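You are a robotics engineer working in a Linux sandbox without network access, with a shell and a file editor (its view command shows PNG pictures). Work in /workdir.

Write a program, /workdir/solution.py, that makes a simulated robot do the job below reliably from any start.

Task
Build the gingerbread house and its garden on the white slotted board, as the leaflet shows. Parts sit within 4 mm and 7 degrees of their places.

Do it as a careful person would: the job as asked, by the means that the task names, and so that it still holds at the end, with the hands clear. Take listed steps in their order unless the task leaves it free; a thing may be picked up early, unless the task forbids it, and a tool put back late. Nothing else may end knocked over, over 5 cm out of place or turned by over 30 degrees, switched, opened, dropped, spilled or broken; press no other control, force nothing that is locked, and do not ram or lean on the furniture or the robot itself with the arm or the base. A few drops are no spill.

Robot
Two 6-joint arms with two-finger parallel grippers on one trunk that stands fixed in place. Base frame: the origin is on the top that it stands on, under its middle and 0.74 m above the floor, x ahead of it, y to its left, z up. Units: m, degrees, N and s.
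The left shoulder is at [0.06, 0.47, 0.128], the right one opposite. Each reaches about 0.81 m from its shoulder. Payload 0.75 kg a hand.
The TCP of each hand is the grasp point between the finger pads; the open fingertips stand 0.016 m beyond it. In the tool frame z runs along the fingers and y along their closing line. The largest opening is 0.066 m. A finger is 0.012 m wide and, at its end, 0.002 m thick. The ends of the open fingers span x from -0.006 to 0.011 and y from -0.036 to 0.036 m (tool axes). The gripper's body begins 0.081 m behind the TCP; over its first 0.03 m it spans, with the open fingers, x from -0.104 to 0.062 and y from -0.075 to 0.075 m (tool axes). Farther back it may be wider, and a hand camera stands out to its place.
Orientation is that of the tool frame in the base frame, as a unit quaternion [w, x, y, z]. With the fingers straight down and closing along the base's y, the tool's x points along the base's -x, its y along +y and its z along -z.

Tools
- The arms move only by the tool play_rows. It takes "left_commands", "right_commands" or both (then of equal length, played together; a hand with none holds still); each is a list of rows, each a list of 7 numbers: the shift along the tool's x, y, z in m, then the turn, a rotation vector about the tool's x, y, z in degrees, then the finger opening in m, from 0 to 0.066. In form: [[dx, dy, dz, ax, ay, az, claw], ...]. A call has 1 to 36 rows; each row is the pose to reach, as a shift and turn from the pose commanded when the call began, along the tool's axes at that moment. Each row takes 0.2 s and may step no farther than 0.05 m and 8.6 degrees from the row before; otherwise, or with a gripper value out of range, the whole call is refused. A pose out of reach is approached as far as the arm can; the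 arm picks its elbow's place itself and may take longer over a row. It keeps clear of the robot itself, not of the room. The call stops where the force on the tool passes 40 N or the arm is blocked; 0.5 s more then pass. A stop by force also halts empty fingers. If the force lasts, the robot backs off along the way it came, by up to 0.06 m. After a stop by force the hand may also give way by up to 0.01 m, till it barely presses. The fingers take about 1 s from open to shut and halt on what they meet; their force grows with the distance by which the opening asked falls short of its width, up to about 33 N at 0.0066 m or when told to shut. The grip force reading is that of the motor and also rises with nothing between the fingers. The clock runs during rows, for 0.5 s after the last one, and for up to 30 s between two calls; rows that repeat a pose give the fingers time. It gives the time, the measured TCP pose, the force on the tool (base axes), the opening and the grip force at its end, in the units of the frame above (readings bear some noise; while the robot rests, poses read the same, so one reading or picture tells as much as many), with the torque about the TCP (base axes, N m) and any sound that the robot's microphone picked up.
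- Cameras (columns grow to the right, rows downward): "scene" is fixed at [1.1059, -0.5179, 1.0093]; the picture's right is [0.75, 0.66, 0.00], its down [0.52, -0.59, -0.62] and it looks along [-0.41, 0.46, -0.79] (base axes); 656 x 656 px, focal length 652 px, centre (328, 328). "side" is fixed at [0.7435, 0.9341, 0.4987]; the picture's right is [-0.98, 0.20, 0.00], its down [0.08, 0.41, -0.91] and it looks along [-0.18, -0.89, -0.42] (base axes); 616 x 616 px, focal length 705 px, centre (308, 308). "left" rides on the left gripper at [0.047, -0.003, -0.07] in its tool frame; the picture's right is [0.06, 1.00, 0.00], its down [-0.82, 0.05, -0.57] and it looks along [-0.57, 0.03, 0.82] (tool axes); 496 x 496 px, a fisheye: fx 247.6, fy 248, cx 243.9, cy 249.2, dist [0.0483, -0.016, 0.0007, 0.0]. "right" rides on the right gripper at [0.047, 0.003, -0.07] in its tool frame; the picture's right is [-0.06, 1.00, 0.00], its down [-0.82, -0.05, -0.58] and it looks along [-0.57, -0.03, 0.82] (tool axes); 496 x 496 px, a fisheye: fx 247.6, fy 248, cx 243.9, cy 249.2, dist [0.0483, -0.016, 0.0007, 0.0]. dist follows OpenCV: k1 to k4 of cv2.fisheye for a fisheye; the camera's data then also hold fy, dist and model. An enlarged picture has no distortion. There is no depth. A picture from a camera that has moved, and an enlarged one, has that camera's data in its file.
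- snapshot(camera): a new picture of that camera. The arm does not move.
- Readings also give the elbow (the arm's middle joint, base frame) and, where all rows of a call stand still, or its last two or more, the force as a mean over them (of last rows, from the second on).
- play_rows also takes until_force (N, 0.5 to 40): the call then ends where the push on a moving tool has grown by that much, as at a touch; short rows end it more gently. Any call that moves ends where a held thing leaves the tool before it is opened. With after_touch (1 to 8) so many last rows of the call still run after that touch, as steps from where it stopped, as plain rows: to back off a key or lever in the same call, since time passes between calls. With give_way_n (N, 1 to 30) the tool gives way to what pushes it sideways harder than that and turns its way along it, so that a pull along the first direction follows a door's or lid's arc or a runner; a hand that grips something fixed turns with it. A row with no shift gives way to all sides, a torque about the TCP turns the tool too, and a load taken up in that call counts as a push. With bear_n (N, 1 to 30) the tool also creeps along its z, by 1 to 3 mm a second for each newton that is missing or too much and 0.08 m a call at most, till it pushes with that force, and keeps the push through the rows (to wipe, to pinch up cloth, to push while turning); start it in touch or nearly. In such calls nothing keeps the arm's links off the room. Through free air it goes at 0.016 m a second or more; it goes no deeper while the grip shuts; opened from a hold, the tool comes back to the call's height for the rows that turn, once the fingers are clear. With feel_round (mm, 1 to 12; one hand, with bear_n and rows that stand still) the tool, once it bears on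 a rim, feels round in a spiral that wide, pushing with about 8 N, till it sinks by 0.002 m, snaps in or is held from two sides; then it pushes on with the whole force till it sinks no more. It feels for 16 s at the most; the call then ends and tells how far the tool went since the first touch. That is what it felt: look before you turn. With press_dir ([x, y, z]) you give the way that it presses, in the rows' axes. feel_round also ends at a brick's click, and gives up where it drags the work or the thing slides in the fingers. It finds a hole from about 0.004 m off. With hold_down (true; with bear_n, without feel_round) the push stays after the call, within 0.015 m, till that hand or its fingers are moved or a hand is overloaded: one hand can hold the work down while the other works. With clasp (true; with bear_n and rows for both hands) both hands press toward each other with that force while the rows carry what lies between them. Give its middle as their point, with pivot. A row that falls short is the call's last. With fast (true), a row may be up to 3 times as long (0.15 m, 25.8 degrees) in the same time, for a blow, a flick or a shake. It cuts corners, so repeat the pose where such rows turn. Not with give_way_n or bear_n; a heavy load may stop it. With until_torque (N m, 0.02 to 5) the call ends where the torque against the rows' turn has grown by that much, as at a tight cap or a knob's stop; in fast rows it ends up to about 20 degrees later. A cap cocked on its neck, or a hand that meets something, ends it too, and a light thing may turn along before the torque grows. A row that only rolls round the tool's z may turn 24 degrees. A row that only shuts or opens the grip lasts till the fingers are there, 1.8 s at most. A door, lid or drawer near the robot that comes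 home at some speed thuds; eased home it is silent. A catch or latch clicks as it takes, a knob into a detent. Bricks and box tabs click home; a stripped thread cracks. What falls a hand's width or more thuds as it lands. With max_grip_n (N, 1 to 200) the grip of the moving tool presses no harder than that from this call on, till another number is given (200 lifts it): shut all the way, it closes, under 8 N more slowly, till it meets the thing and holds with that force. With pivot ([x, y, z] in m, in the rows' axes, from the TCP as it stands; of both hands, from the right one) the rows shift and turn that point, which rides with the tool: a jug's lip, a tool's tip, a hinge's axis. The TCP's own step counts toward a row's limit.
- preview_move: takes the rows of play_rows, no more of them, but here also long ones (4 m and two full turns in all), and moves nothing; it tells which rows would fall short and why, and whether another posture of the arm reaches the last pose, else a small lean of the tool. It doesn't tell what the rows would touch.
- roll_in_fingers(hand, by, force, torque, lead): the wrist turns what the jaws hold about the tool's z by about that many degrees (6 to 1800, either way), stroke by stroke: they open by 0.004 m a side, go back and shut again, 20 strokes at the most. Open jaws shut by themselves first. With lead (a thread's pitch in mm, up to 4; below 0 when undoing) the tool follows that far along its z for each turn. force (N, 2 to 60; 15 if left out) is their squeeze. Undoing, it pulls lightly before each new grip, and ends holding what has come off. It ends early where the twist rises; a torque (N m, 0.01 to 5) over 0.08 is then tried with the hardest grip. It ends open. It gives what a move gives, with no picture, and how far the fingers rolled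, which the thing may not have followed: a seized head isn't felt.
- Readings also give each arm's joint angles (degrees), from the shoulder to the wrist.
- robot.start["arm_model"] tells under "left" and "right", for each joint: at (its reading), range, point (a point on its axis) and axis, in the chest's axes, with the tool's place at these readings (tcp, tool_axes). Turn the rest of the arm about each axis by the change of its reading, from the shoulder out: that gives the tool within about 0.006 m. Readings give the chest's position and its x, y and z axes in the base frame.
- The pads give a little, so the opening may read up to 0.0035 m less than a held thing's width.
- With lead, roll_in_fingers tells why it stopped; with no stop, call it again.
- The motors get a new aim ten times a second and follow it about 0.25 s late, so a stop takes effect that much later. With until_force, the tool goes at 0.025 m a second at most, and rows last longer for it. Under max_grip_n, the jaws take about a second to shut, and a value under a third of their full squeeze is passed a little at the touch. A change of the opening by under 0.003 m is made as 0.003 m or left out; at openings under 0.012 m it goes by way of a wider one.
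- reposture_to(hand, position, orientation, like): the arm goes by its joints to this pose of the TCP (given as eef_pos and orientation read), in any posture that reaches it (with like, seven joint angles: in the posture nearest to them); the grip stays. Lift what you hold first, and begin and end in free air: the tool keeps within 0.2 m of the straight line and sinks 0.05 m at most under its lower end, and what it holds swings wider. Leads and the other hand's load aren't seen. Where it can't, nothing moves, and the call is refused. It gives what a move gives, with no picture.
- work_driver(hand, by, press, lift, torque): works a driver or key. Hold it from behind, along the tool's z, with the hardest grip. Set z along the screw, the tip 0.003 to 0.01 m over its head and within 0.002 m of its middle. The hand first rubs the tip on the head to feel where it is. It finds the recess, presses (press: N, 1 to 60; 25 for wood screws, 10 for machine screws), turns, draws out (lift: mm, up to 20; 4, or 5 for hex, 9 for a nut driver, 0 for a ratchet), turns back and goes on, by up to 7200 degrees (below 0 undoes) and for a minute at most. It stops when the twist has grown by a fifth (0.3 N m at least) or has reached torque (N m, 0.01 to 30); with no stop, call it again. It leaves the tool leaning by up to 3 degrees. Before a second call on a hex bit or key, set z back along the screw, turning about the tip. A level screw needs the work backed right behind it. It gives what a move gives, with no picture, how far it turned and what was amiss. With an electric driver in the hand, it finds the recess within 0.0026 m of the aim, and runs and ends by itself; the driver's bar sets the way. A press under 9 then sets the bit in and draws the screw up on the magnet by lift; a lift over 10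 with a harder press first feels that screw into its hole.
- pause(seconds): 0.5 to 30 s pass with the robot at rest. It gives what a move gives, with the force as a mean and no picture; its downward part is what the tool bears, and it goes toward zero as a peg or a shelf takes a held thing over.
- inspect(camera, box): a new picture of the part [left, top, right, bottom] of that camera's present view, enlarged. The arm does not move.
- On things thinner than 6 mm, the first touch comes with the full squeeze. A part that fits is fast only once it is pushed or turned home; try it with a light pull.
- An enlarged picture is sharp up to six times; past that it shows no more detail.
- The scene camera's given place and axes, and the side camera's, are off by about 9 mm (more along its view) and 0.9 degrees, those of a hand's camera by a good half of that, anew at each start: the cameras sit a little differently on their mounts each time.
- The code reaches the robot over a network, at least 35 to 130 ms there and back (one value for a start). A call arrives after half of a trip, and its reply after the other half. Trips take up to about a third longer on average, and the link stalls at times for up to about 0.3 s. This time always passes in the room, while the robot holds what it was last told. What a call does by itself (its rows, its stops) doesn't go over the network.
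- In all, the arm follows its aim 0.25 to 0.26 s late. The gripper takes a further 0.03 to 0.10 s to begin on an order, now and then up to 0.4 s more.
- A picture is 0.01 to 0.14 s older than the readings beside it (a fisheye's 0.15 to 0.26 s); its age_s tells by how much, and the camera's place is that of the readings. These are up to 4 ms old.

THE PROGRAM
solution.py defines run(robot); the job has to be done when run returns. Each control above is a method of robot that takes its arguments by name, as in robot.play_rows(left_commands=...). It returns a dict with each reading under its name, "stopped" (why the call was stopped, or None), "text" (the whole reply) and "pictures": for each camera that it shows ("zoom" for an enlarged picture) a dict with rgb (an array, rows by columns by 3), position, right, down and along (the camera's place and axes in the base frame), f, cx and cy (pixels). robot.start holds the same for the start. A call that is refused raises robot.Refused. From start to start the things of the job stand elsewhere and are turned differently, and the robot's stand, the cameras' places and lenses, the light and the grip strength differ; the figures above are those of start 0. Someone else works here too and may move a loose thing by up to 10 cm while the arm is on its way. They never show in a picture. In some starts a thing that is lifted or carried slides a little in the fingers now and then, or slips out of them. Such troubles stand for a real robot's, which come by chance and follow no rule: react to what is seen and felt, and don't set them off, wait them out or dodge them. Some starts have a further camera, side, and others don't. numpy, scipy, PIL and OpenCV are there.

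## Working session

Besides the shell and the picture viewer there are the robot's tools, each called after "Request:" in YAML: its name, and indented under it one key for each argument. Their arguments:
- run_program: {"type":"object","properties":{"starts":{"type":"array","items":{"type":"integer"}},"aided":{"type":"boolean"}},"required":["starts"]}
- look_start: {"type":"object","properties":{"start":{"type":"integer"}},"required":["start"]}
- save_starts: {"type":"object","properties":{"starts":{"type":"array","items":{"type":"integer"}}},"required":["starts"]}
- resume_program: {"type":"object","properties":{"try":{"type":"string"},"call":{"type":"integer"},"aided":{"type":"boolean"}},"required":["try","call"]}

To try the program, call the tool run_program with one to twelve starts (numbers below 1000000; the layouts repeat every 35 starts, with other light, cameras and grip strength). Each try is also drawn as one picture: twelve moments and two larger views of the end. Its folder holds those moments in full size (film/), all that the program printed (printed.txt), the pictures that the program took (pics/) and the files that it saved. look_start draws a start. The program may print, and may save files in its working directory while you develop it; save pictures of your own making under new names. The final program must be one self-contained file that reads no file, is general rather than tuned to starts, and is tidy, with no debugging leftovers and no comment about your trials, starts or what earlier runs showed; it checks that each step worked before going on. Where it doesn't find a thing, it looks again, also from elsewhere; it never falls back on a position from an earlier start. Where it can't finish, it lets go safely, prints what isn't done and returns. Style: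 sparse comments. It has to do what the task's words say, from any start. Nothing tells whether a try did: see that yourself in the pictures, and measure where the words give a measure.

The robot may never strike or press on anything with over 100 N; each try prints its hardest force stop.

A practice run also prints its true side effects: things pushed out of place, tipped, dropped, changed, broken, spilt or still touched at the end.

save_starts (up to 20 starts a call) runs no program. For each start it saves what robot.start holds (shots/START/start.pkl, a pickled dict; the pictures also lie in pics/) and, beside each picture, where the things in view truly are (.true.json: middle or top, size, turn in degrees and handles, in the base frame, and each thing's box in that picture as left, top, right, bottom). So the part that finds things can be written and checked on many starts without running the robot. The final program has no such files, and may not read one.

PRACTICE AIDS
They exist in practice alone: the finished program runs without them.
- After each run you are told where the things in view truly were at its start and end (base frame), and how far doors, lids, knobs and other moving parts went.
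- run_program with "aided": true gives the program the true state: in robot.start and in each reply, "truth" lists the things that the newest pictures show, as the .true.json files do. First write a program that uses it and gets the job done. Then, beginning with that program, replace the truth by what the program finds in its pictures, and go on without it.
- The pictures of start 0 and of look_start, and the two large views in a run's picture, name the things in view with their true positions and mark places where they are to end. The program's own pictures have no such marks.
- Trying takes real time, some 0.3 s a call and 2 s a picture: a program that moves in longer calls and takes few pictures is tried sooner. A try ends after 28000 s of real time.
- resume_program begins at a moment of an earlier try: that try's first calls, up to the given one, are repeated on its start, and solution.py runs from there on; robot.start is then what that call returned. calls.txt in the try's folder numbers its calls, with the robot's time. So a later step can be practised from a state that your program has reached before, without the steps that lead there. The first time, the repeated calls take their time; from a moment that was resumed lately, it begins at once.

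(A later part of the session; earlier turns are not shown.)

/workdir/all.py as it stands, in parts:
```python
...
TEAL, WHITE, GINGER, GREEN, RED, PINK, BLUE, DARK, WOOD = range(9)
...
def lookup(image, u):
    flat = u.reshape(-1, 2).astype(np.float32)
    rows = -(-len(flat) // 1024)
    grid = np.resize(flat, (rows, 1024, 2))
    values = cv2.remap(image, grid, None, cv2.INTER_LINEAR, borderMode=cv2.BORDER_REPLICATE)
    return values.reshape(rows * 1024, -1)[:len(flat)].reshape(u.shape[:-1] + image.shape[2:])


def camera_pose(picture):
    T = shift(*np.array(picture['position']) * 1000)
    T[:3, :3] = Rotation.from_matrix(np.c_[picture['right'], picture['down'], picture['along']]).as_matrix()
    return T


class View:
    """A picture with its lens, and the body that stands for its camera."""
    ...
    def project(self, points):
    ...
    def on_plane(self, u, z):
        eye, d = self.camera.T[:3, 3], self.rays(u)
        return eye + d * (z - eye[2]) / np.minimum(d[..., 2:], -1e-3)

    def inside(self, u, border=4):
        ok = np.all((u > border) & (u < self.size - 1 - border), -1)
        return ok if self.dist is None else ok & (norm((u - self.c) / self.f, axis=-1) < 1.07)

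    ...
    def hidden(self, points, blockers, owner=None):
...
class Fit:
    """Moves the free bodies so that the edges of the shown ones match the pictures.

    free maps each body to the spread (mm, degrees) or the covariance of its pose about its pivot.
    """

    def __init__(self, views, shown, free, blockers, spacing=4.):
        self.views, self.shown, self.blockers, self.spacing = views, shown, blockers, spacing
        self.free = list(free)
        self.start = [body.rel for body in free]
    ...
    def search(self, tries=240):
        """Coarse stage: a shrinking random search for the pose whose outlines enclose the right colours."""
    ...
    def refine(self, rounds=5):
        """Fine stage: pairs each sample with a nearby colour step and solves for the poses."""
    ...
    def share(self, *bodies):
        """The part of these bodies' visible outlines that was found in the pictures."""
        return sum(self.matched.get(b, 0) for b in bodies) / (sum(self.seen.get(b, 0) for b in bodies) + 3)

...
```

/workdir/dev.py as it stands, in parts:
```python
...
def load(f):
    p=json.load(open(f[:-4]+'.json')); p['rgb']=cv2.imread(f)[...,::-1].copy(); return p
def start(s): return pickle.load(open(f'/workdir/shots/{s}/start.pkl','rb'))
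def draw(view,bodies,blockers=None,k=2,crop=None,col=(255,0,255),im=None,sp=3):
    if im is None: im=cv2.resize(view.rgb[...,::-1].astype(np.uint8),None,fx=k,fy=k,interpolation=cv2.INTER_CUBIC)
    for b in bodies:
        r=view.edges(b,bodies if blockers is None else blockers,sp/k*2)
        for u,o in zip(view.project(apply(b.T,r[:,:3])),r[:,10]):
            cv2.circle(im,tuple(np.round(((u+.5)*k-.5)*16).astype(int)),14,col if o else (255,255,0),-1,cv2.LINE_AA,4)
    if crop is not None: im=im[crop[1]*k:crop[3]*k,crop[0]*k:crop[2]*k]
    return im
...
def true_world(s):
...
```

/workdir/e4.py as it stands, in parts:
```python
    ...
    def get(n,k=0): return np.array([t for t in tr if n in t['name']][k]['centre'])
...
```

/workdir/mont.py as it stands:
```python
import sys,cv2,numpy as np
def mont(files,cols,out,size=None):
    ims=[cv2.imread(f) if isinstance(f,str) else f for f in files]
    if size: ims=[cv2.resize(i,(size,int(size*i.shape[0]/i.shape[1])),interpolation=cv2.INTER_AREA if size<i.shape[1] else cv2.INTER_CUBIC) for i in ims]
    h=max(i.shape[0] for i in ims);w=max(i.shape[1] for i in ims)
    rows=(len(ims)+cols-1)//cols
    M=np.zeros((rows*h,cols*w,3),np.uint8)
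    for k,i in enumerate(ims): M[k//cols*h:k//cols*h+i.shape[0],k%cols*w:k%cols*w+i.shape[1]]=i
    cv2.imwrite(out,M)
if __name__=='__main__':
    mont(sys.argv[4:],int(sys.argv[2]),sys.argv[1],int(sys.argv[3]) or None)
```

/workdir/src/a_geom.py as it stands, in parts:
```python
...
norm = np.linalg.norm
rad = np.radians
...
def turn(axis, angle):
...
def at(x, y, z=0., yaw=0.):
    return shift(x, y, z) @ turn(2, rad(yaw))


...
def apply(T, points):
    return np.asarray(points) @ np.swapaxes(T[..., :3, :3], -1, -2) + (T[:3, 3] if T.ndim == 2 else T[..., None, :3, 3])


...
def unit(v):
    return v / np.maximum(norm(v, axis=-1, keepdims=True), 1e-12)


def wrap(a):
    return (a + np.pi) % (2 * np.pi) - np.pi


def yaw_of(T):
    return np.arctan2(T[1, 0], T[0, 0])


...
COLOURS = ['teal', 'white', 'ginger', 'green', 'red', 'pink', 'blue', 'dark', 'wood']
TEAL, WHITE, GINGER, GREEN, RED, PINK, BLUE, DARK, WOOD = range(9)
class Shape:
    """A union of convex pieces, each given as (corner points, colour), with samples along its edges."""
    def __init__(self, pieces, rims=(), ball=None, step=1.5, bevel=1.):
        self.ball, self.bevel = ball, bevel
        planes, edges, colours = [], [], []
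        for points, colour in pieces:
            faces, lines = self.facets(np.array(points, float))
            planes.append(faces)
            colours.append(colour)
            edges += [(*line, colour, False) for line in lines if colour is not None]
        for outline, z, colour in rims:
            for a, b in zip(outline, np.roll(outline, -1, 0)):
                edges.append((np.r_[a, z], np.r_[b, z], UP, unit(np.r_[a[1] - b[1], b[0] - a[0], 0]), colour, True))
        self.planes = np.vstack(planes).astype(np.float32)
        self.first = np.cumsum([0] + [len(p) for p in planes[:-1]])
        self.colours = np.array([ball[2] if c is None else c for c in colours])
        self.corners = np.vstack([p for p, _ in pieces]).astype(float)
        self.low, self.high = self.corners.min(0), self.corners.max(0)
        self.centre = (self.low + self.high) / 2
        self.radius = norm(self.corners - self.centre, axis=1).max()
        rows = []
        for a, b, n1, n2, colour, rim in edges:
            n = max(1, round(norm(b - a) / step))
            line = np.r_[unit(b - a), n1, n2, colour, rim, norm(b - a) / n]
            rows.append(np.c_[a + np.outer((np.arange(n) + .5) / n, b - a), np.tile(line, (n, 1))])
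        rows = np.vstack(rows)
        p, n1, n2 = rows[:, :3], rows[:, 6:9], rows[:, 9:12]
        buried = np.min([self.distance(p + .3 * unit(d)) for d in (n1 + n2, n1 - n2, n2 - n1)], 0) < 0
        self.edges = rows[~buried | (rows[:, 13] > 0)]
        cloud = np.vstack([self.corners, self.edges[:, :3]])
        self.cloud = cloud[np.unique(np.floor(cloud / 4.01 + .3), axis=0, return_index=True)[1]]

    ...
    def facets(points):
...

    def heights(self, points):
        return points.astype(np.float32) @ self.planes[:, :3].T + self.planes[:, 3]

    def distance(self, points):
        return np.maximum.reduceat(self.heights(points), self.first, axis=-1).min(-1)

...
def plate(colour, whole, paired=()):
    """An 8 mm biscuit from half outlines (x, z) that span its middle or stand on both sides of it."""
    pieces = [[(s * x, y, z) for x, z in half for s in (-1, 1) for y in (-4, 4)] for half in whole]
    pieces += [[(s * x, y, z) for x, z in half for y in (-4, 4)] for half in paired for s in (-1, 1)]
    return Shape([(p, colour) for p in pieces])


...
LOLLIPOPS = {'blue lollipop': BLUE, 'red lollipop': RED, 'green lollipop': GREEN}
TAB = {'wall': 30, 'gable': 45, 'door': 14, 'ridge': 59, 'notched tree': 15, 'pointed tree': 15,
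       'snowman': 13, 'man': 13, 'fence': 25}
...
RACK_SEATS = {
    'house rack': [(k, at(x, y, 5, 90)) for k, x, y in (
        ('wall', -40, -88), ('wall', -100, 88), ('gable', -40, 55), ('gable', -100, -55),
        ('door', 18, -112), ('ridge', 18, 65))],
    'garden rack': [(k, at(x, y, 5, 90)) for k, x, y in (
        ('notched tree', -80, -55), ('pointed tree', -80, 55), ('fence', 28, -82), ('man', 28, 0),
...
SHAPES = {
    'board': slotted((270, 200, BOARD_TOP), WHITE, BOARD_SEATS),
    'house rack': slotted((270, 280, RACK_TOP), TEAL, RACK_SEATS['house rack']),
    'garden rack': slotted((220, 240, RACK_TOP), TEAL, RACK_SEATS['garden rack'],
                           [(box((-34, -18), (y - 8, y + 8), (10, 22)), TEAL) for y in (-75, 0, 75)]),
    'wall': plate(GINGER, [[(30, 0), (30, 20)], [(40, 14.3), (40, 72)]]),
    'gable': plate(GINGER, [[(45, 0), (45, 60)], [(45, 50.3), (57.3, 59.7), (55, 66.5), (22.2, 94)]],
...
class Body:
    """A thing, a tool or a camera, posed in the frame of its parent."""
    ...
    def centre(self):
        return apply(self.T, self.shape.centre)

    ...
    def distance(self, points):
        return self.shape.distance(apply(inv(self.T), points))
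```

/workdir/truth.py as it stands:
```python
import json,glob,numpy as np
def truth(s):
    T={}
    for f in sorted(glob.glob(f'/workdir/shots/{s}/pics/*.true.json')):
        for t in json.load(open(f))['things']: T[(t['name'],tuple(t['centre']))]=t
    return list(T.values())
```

View /workdir/v/a.png

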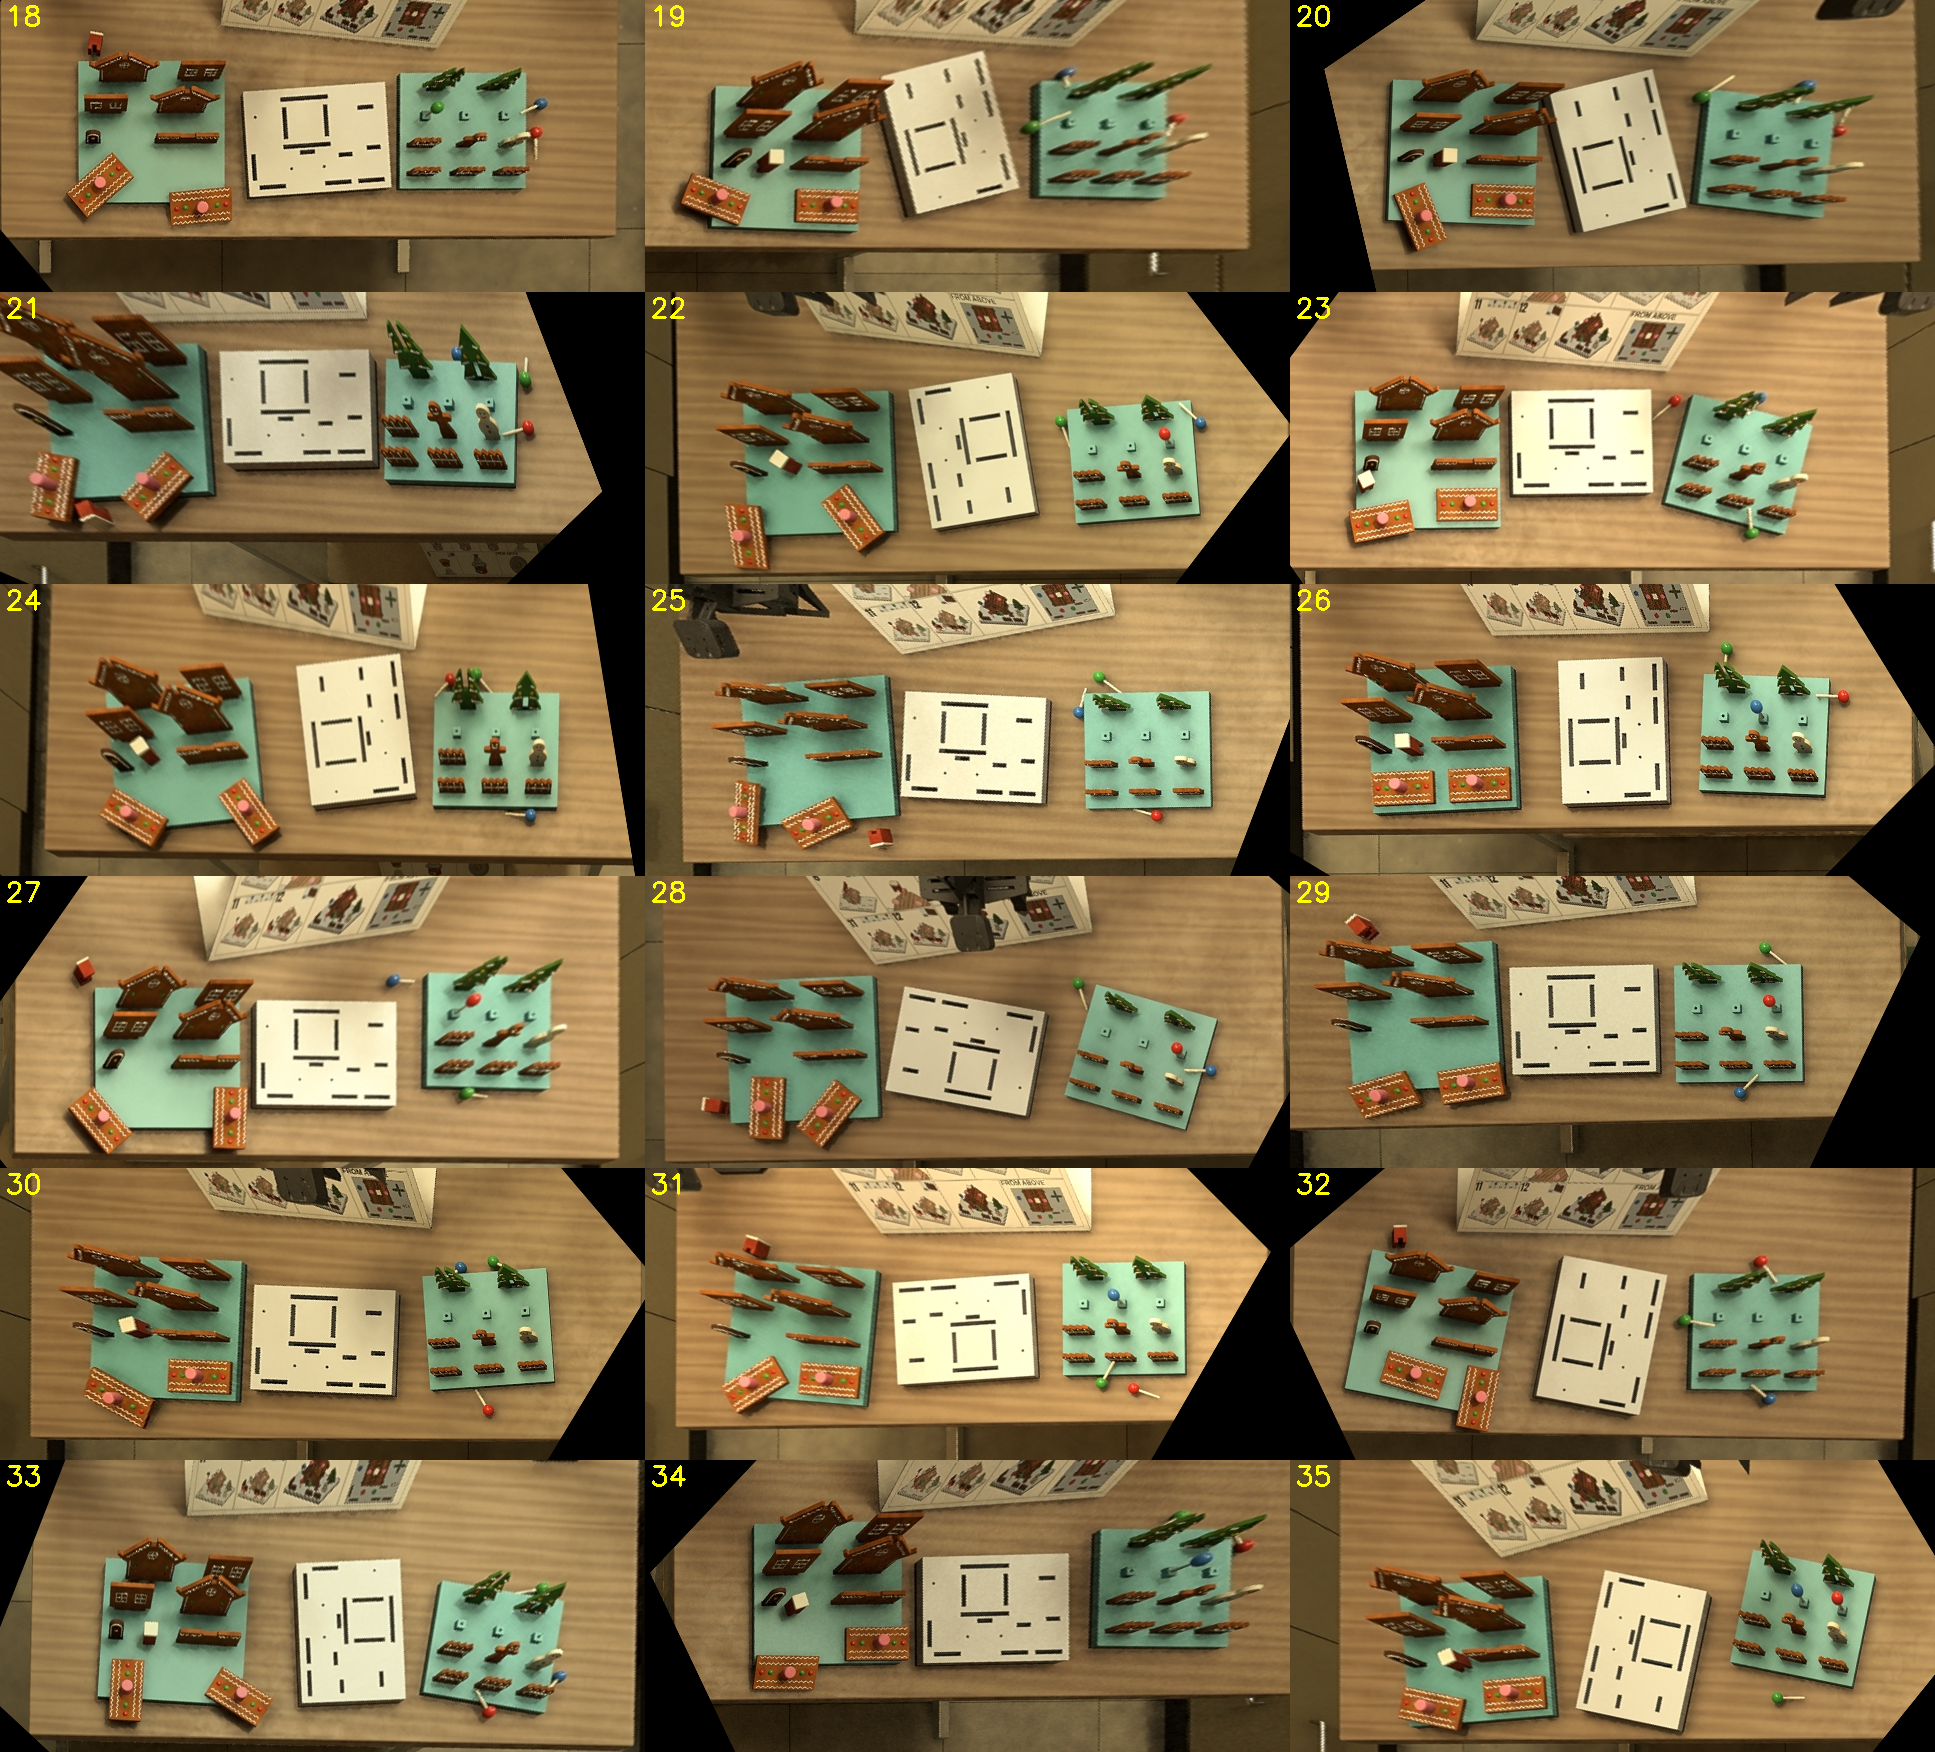

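```bash
cd /workdir && python3 - <<'E'
import re
s=open('src/a_geom.py').read()
s=s.replace("""        planes, edges, colours = [], [], []
        for points, colour in pieces:
            faces, lines = self.facets(np.array(points, float))
            planes.append(faces)
            colours.append(colour)
            edges += [(*line, colour, False) for line in lines if colour is not None]
""","""        self.pieces = [(np.array(p, float), ball[2] if c is None else c) for p, c in pieces]
        planes, edges = [], []
        for points, colour in pieces:
            faces, lines = self.facets(np.array(points, float))
            planes.append(faces)
            edges += [(*line, colour, False) for line in lines if colour is not None]
""")
s=s.replace("""        self.colours = np.array([ball[2] if c is None else c for c in colours])
""","")
s=s.replace("""    def heights(self, points):""","""    def skin(self, count):
        \"\"\"Samples of the surface: point, normal, colour and area.\"\"\"
        rows = []
        for points, colour in self.pieces:
            hull = ConvexHull(points)
            for t, eq in zip(points[hull.simplices], hull.equations):
                rows.append(np.r_[t.ravel(), eq[:3], colour, norm(np.cross(t[1] - t[0], t[2] - t[0])) / 2])
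        rows, i = np.array(rows), np.arange(count) + .5
        area = np.cumsum(rows[:, 13])
        rows = rows[np.searchsorted(area, i / count * area[-1])]
        a, b = i * .754878 % 1, i * .56984 % 1
        weights = np.c_[np.minimum(a, b), np.abs(a - b), 1 - np.maximum(a, b)]
        p = np.einsum('nk,nki->ni', weights, rows[:, :9].reshape(-1, 3, 3))
        return np.c_[p, rows[:, 9:13], np.full(count, area[-1] / count)][self.distance(p + .3 * rows[:, 9:12]) > 0]

    def heights(self, points):""")
s=s.replace("""    'wall': plate(""","""    'leaflet': Shape([([(x, y, z) for y in (-209, 209) for x, z in ((0, 0), (-150, 262), (-160, 0))], WHITE)],
                     step=3., bevel=0.),
    'wall': plate(""")
open('src/a_geom.py','w').write(s)
E
cat > src/c_find.py <<'E'


# ---------------------------------------------------------------- finding things anywhere

BASES = ('board', 'house rack', 'garden rack')
REGION = np.array([(130, -700), (790, 720)])


def rests(kind):
    """The attitudes in which a thing may be found."""
    if kind in TAB:
        return [np.eye(4), turn(0, rad(90))]
    if kind in LOLLIPOPS:
        return [turn(1, rad(a)) for a in (0, 25, 45, 60, 72, 81, 90, 100, 115, 135)]
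    if kind == 'chimney':
        return [np.eye(4), turn(0, rad(90)), turn(1, rad(90)), turn(0, np.pi)]
    return [np.eye(4), turn(0, rad(140)), turn(1, rad(160))] if kind == 'roof' else [np.eye(4)]


def gaps(shape, poses, others):
    """Clearance between a shape at each of these poses and the other bodies or the table."""
    p = apply(poses, shape.cloud[::1 + len(shape.cloud) // 60])
    least = apply(poses, shape.corners)[..., 2].min(1)
    centres = apply(poses, shape.centre[None])[:, 0]
    for other in others:
        near = other.distance(centres) < shape.radius + 5
        if near.any():
            least[near] = np.minimum(least[near], other.distance(p[near]).min(1))
    return least


class Evidence:
    """For each colour, where a picture shows it although no known thing accounts for it."""

    def __init__(self, view, known):
        self.view, self.maps = view, {}
        size = tuple(view.size[::-1])
        self.taken, self.covered = np.zeros((len(COLOURS),) + size, np.uint8), np.zeros(size, np.uint8)
        for body in known:
            for points, colour in body.shape.pieces:
                flat = body.kind in BASES + ('leaflet',)
                u = view.project(apply(body.T, body.shape.cloud if flat and len(body.shape.pieces) == 1 else points))
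                hull = cv2.convexHull(np.clip(u, -9000, 9000).round().astype(np.int32))
                for image in [self.taken[colour]] + [self.covered] * (not flat):
                    cv2.fillConvexPoly(image, hull, 1)
                    cv2.polylines(image, [hull], True, 1, 3)

    def map(self, colour):
        if colour not in self.maps:
            like = self.view.colour(colour)
            self.maps[colour] = like * (1 - self.taken[colour]) - .6 * (1 - like) * (1 - self.covered)
        return self.maps[colour]

    def peaks(self, colour, radius, count):
        """Pixels at the middle of the strongest blobs of about this size (mm) over the table."""
        view = self.view
        u = np.stack(np.meshgrid(*[np.arange(0, n, 2.) for n in view.size]), -1)
        p = view.on_plane(u, 20)
        size = radius * view.f[0] / 2 / norm(p - view.camera.T[:3, 3], axis=-1)
        valid = view.inside(u, 1) & np.all((p[..., :2] > REGION[0]) & (p[..., :2] < REGION[1]), -1)
        level = np.clip(np.round(np.log2(size * .6) * 2), 0, 9)
        small, value = np.maximum(self.map(colour), 0)[::2, ::2] * valid, np.zeros(valid.shape)
        for k in np.unique(level[valid]):
            value[valid & (level == k)] = cv2.GaussianBlur(small, (0, 0), 2 ** (k / 2))[valid & (level == k)]
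        found = []
        while len(found) < count and value.max() > .1:
            i = np.unravel_index(value.argmax(), value.shape)
            found.append(u[i])
            value[norm(u - u[i], axis=-1) < 2.4 * size[i]] = 0
        return found

    def score(self, poses, skin):
        """The area of the right colour, less that of a wrong one, and the area in view."""
        p = apply(poses, skin[:, :3])
        normal = skin[:, 3:6] @ np.swapaxes(poses[:, :3, :3], 1, 2)
        u = self.view.project(p)
        area = np.maximum(np.sum(normal * unit(self.view.camera.T[:3, 3] - p), -1), 0) * skin[:, 7] * self.view.inside(u, 1)
        total = 0
        for colour in np.unique(skin[:, 6]).astype(int):
            i = skin[:, 6] == colour
            total = total + np.sum(area[:, i] * lookup(self.map(colour), u[:, i]), 1)
        return np.array([total, area.sum(1)])


def propose(kind, views, known, count=3):
    """Poses in which a thing of this kind would explain the pictures, best first, each with its quality."""
    shape, rng = SHAPES[kind], np.random.default_rng(0)
    large = kind in BASES + ('leaflet',)
    evidence = [Evidence(view, known) for view in views]
    middle = shape.ball[0] if shape.ball else shape.centre
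    key, radius = shape.ball[:0:-1] if shape.ball else (shape.pieces[0][1], shape.radius * .5)
    skins = [shape.skin(n) for n in (120, 700)]
    for k, T in RACK_SEATS.get(kind, ()):
        if k in TAB:
            skins = [np.vstack([s, np.c_[apply(T, t[:, :3]), t[:, 3:6] @ T[:3, :3].T, t[:, 6:]]])
                     for s, t in zip(skins, (SHAPES[k].skin(14), SHAPES[k].skin(50)))]
    solid = [b for b in known if b.kind in SHAPES]

    def merit(poses, skin, lawful=True):
        score, area = sum(e.score(poses, skin) for e in evidence)
        if lawful and not large:
            score = score - area * np.minimum(.04 * np.maximum(np.abs(gaps(shape, poses, solid)) - 1.5, 0), .6)
        return score, score / (area + 1)

    attitudes = np.array([turn(2, a) @ R for R in rests(kind) for a in rad(np.arange(0, 360, 12))])
    offsets = apply(attitudes, middle[None])[:, 0]
    heights = offsets[:, 2] - apply(attitudes, shape.corners)[..., 2].min(1)
    levels = [0.] if large else [0., 5., 14., 20., 28.] if shape.ball else [0., 14., 20.]
    seeds = []
    for e in evidence:
        for u in e.peaks(key, radius, 3):
            poses = np.tile(attitudes, (len(levels), 1, 1))
            z = np.add.outer(levels, heights).reshape(-1, 1)
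            poses[:, :3, 3] = e.view.on_plane(u[None], z) - np.tile(offsets, (len(levels), 1))
            poses = poses[np.argsort(-merit(poses, skins[0], False)[0])[:120]]
            score = merit(poses, skins[1])[0]
            for _ in range(4 if large else 2):
                seeds.append((score.max(), poses[score.argmax()]))
                score[np.sum(poses[:, :3, :3] * seeds[-1][1][:3, :3], (1, 2)) > 2.6] = -np.inf
    found = []
    for _, T in sorted(seeds, key=lambda s: -s[0])[:3 * count + 3]:
        spread = np.array([radius * .4, radius * .4, 3 * (not large), .1 * (not large), .1 * (not large), .15])
        for k in range(7):
            v = rng.standard_normal((50, 6)) * spread * .68 ** k
            v[0] = 0
            c = apply(T, middle)
            moves = np.tile(np.eye(4), (len(v), 1, 1))
            moves[:, :3, :3] = Rotation.from_rotvec(v[:, 3:]).as_matrix()
            moves[:, :3, 3] = c + v[:, :3] - moves[:, :3, :3] @ c
            score, quality = merit(moves @ T, skins[1])
            T = moves[score.argmax()] @ T
        found.append((score.max(), quality[score.argmax()], T))
    return [(T, quality) for _, quality, T in sorted(found, key=lambda f: -f[0])[:count]]
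E
cat > t9.py <<'E'
from dev import *
ims=[]
for s in map(int,sys.argv[1:]):
    t0=time.time(); p=start(s)['pictures']['scene']; cam=Body('c',camera_pose(p)); v=View(p,cam); B=[]; out=[]
    for kind in ('house rack','garden rack','board','leaflet'):
        best=None
        for T,q in propose(kind,[v],B,4 if kind=='board' else 1):
            b=Body(kind,T); grp=[b]+[Body(k,T@S,b) for k,S in RACK_SEATS.get(kind,()) if k in TAB]
            F=Fit([v],grp,{b:[5,5,8,1,1,2]},B+grp).search().refine(); sh=F.share(*grp)
            if best is None or sh>best[0]: best=sh,q,grp
        B+=best[2]; out.append('%s %.2f %.2f'%(kind[:6],best[1],best[0]))
    tops=[b for b in B if b.parent is None]
    for b in tops: b.T=at(*b.T[:2,3],0,np.degrees(yaw_of(b.T)))
    for k in range(2): F=Fit([v],B,{cam:[6,6,9,.7,.7,.7],**{b:[6,6,0,0,0,1] for b in tops}},B); (F if k else F.search()).refine()
    t1=time.time()
    for kind in ('roof','roof','chimney',*LOLLIPOPS):
        P=propose(kind,[v],B,1)
        if P and P[0][1]>.2:
            b=Body(kind,P[0][0]); B.append(b); F=Fit([v],[b],{b:[2,2,2,3,3,3]},B).refine(); out.append('%s %.2f %.2f'%(kind[:5],P[0][1],F.share(b)))
        else: out.append(kind[:5]+' NONE')
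    tb=true_world(s)
    print(s,'%.1f %.1f'%(t1-t0,time.time()-t1),' | '.join(out),[round(np.degrees(wrap(yaw_of(a.T)-yaw_of(b.T)))) for a in tops for b in tb if a.kind==b.kind])
    u=v.project(np.array([b.centre for b in B if b.kind!='leaflet'])); lo=np.maximum(u.min(0)-25,0).astype(int); hi=(u.max(0)+25).astype(int)
    im=draw(v,[b for b in B if b.parent is None],B,crop=(*lo,*hi),sp=5); cv2.putText(im,str(s),(5,25),0,.9,(0,255,255),2); ims.append(im)
mont(ims[:9],3,'v/a.png',660)
E
python3 t9.py 0 1 2 3 4 5 6 7 8
```

```text
0 3.3 3.5 house  0.22 0.79 | garden 0.42 0.87 | board 0.89 0.84 | leafle 0.79 0.83 | roof 0.32 0.75 | roof 0.24 0.71 | chimn 0.21 0.21 | blue  0.64 0.55 | red l 0.35 0.44 | green 0.81 0.73 [0, 0, 0]
1 3.2 3.5 house  0.31 0.80 | garden 0.47 0.75 | board 0.87 0.84 | leafle 0.54 0.72 | roof 0.37 0.61 | roof 0.36 0.47 | chimn 0.21 0.40 | blue  0.58 0.60 | red l 0.41 0.62 | green NONE [1, 1, 1]
2 3.4 3.3 house  0.33 0.86 | garden 0.50 0.58 | board 0.89 0.66 | leafle 0.51 0.65 | roof 0.48 0.59 | roof 0.37 0.74 | chimn 0.62 0.80 | blue  NONE | red l 0.63 0.74 | green 0.79 0.72 [0, 0, -1]
3 3.3 3.7 house  0.16 0.16 | garden 0.25 0.29 | board 0.85 0.91 | leafle 0.55 0.31 | roof 0.40 0.46 | roof 0.30 0.53 | chimn 0.25 0.40 | blue  0.57 0.79 | red l 0.74 0.60 | green 0.64 0.26 [-75, 163, -1]
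4 3.3 3.6 house  0.42 0.90 | garden 0.67 0.87 | board 0.89 0.89 | leafle 0.49 0.70 | roof 0.25 0.46 | roof 0.28 0.60 | chimn 0.63 0.65 | blue  0.83 0.91 | red l 0.66 0.62 | green 0.81 0.76 [-1, -1, -1]
5 3.3 3.5 house  0.37 0.81 | garden 0.58 0.74 | board 0.88 0.44 | leafle 0.85 0.63 | roof 0.44 0.84 | roof 0.29 0.85 | chimn 0.63 0.78 | blue  0.59 0.84 | red l 0.74 0.67 | green 0.81 0.67 [2, 2, -178]
6 3.2 3.5 house  0.30 0.76 | garden 0.40 0.66 | board 0.93 0.82 | leafle 0.72 0.72 | roof 0.24 0.49 | roof 0.23 0.50 | chimn 0.24 0.48 | blue  0.43 0.42 | red l 0.56 0.46 | green 0.47 0.61 [-1, -1, -1]
7 3.4 3.7 house  0.33 0.22 | garden 0.54 0.72 | board 0.82 0.87 | leafle 0.54 0.69 | roof 0.35 0.49 | roof 0.22 0.63 | chimn 0.23 0.35 | blue  0.54 0.63 | red l 0.59 0.47 | green 0.79 0.81 [71, 0, 0]
8 3.4 3.5 house  0.31 0.76 | garden 0.57 0.75 | board 0.89 0.87 | leafle 0.46 0.27 | roof 0.23 0.60 | roof 0.31 0.60 | chimn 0.52 0.61 | blue  0.80 0.83 | red l 0.75 0.52 | green 0.88 0.79 [-1, -1, -1]
```

View /workdir/v/a.png

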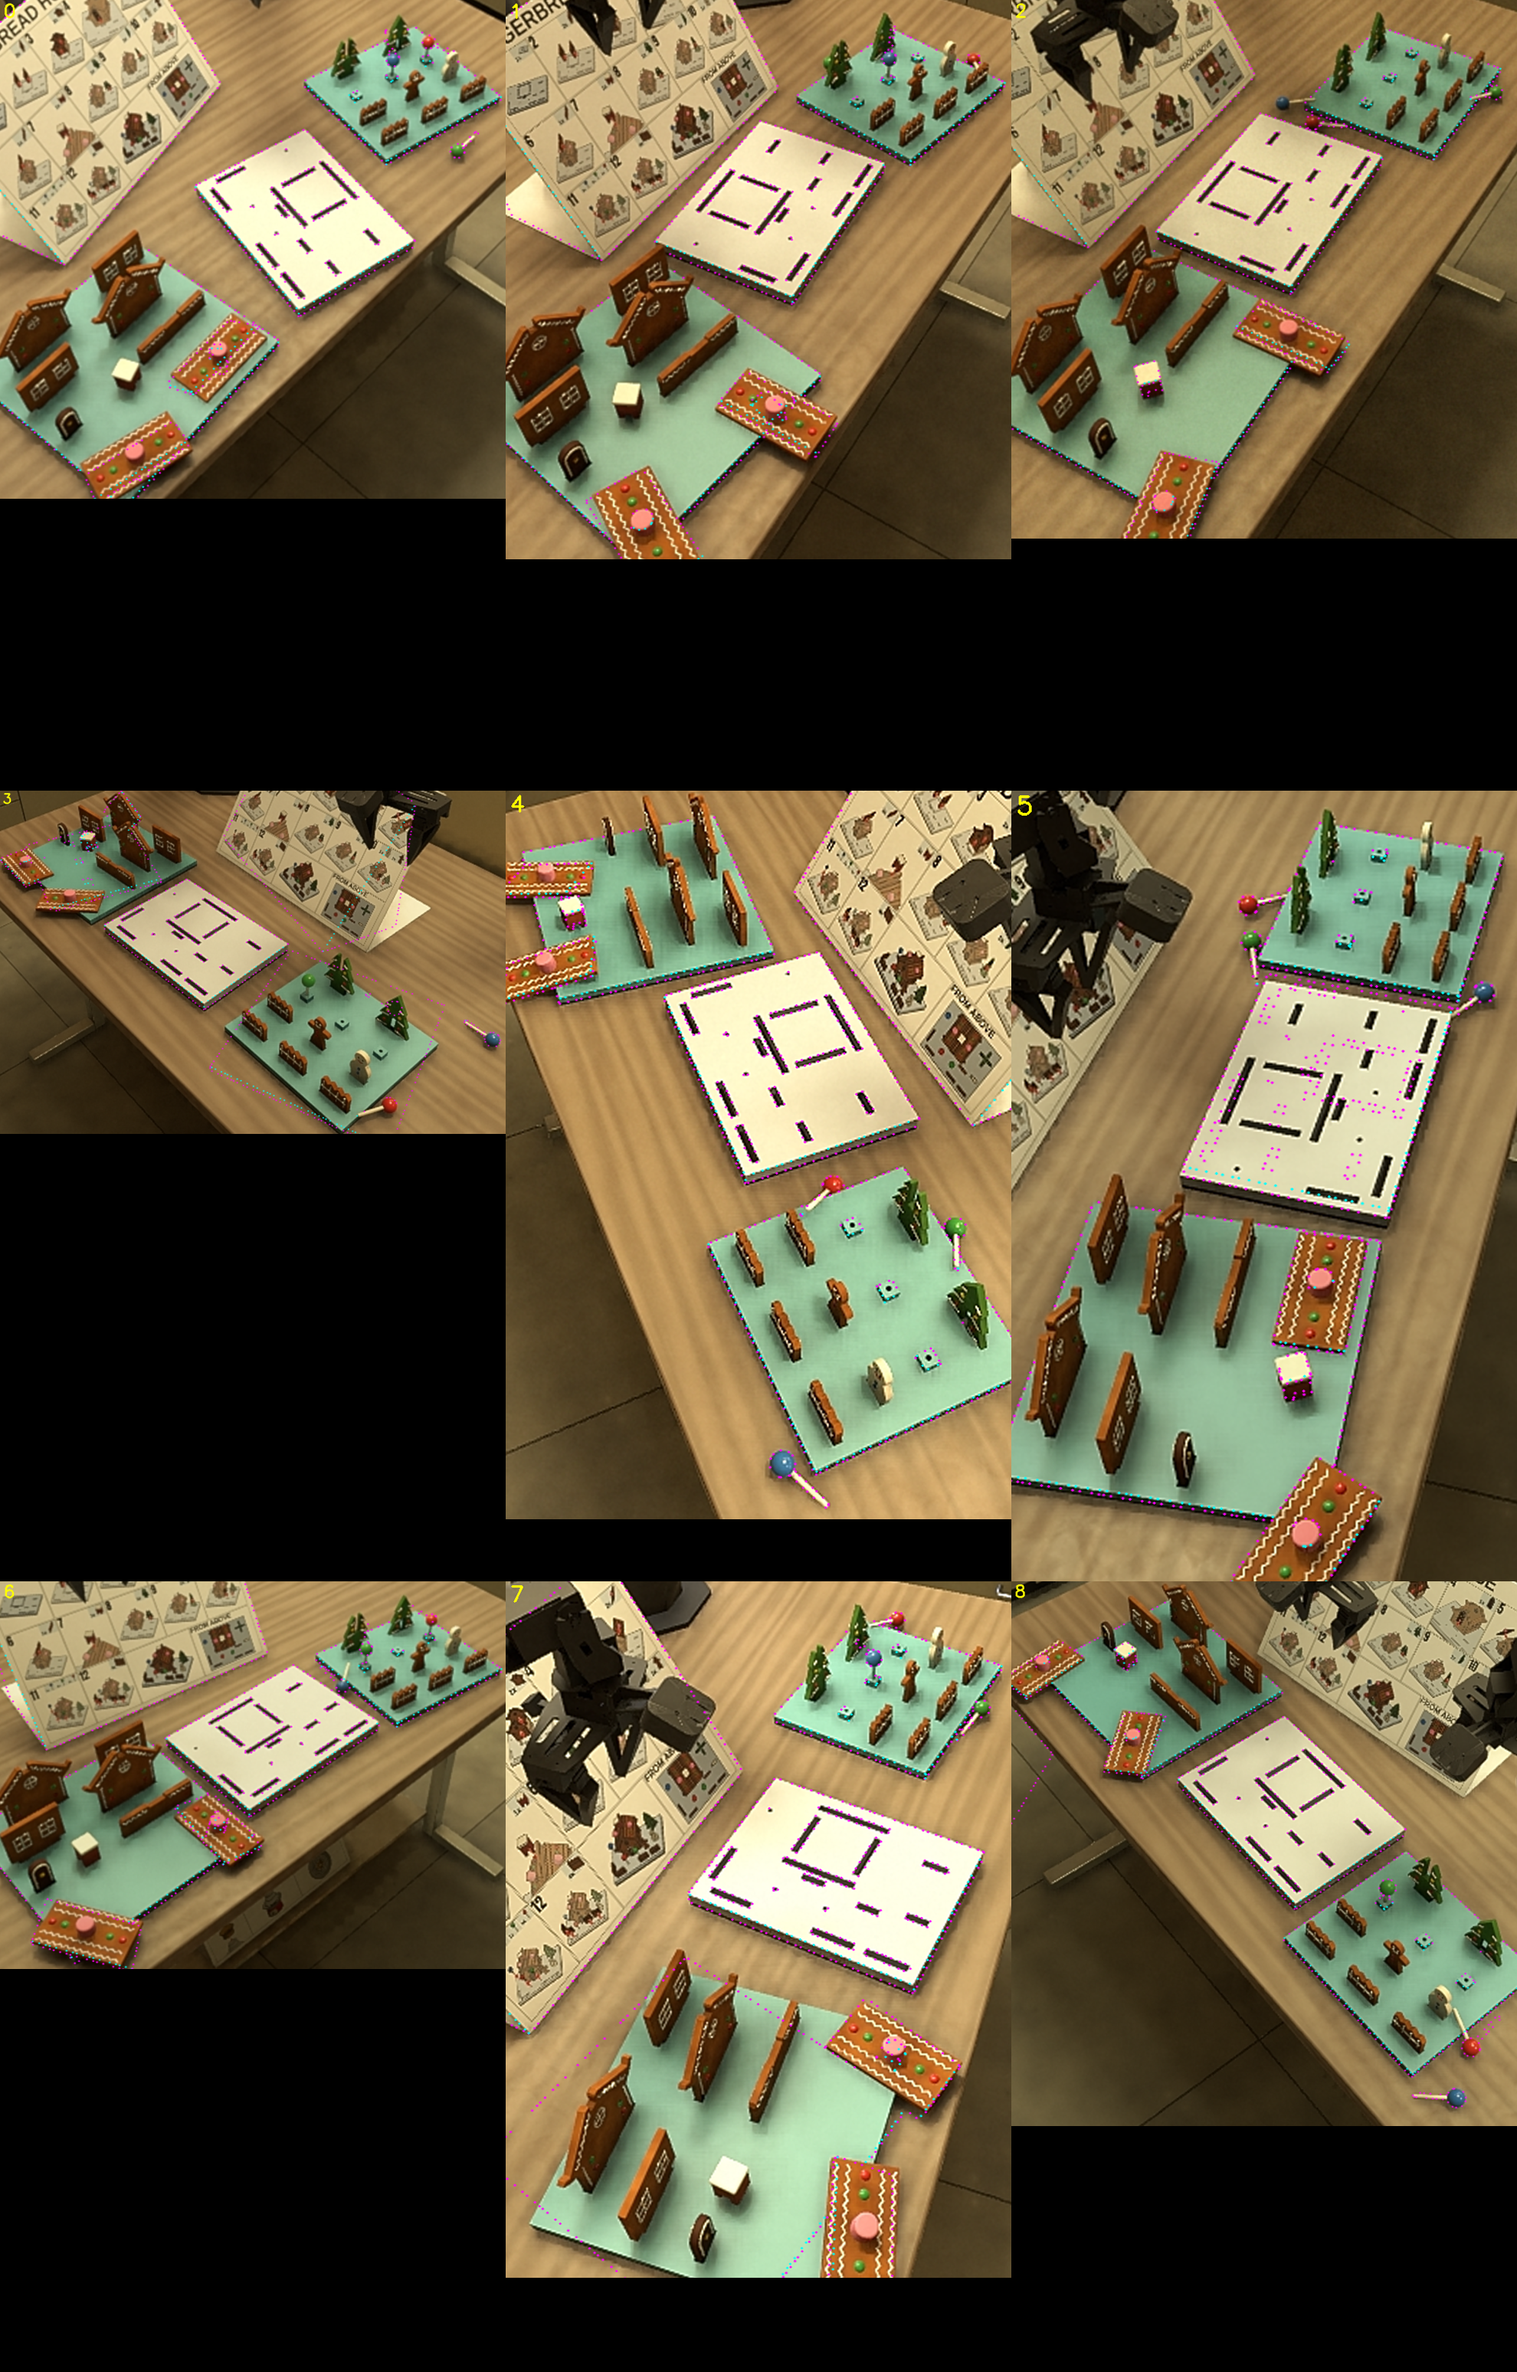

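```bash
cd /workdir && cat > t10.py <<'E'
from dev import *
D=[]
def samples(v,B,tag,extra=()):
    eye=v.camera.T[:3,3]
    for b in B:
        if b.kind in('leaflet',): continue
        sk=SK[b.kind]; p=apply(b.T,sk[:,:3]); n=sk[:,3:6]@b.T[:3,:3].T; c=np.sum(n*unit(eye-p),1); u=v.project(p)
        ok=(c>np.random.rand(len(c)))&(c>.2)&v.inside(u)
        for d in np.r_[np.eye(3),-np.eye(3)]*2.2:
            q=sk[:,:3]+d-(sk[:,3:6]@d)[:,None]*sk[:,3:6]
            if not b.shape.ball: ok&=b.shape.distance(q)<.3
        for o in B: o.margin=2.5
        i=np.flatnonzero(ok); i=i[~v.hidden(p[i]+n[i]*.3,B+list(extra),b)]
        L=np.log(lookup(cv2.GaussianBlur(v.rgb,(0,0),.6),u[i])+6) if len(i) else np.zeros((0,3))
        for l,col in zip(L,sk[i,6]): D.append((*tag,list(SHAPES).index(b.kind),col,l[0]-l[1],l[2]-l[1],l.mean()))
    p=np.c_[np.random.uniform(340,650,900),np.random.uniform(-480,540,900),np.zeros(900)]
    p=p[np.min([b.distance(p) for b in B],0)>3]; u=v.project(p); ok=v.inside(u)&~v.hidden(p,B+list(extra))
    if ok.any():
      for l in np.log(lookup(cv2.GaussianBlur(v.rgb,(0,0),.6),u[ok])+6): D.append((*tag,-1,WOOD,l[0]-l[1],l[2]-l[1],l.mean()))
SK={k:s.skin(1500 if k in BASES else 600) for k,s in SHAPES.items()}
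for s in range(40):
    B=true_world(s); r=start(s); V={}
    for c in('scene','side'):
        if c in r['pictures']:
            p=r['pictures'][c]; cam=Body('c',camera_pose(p)); v=View(p,cam); F=Fit([v],B,{cam:[6,6,9,.7,.7,.7]},B).search().refine()
            if F.share(*B)>.55: V[c]=v
    for t in truth(s):
        c=np.array(t['centre'])*1e3
        if 'roof' in t['name'] and t['tilt']<1: B.append(Body('roof',at(c[0],c[1],14,t['yaw'])))
        if 'chimney' in t['name'] and t['tilt']<1: B.append(Body('chimney',at(c[0],c[1],c[2]-16.5,t['yaw'])))
    for kind in LOLLIPOPS:
        P=propose(kind,list(V.values()),B,1)
        if P and P[0][1]>.55: B.append(Body(kind,P[0][0]))
    for h in('left','right'):
        p=r['pictures'][h]; cam=Body('c',camera_pose(p)); v=View(p,cam); F=Fit([v],B,{cam:[8,8,8,3,3,3]},B).search().refine()
        if F.share(*B)>.6 and sum(F.seen.values())>80: V[h]=v
    for c,v in V.items(): samples(v,B,(s,['scene','side','left','right'].index(c)))
np.save('colours.npy',np.array(D))
E
python3 t10.py; cat > t11.py <<'E'
from dev import *
D=np.load('colours.npy'); print(len(D),np.bincount(D[:,3].astype(int)),np.bincount(D[:,1].astype(int)))
cols=[(160,180,0),(200,200,200),(0,110,200),(0,200,0),(0,0,255),(255,120,255),(255,60,0),(80,80,80),(0,220,220)]
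def plot(D,a,b,ra,rb):
    im=np.zeros((640,640,3),np.uint8)
    idx=np.concatenate([np.random.permutation(np.flatnonzero(D[:,3]==c))[:2500] for c in range(9)])
    for d in D[np.random.permutation(idx)]: cv2.circle(im,(int((d[a]-ra[0])/(ra[1]-ra[0])*640),int((d[b]-rb[0])/(rb[1]-rb[0])*640)),1,cols[int(d[3])],-1)
    return im
E=D.copy(); offs=[]
for key in {(d[0],d[1]) for d in D}:
    i=(D[:,0]==key[0])&(D[:,1]==key[1]); m=[np.median(D[i&(D[:,3]==c),4:],0) for c in (TEAL,WOOD) if (i&(D[:,3]==c)).sum()>10]
    if len(m)==2: o=np.mean(m,0); offs.append(o); E[i,4:]-=o
    else: E[i,3]=-1
E[:,4:]+=np.mean(offs,0); print(np.mean(offs,0),np.std(offs,0),np.min(offs,0),np.max(offs,0))
mont([plot(X,*a) for X in (D,E) for a in ((4,5,(-1.2,2),(-2,1.2)),(4,6,(-1.2,2),(2,5.8)),(5,6,(-2,1.2),(2,5.8)))],3,'v/a.png')
E
python3 t11.py
```

```text
204404 [39088 44127 69871 15509  5589  1121  1742  5405 21952] [111458  83688   5163   4095]
[-0.02 -0.34  4.91] [0.02 0.02 0.11] [-0.08 -0.39  4.57] [ 0.05 -0.25  5.19]
```

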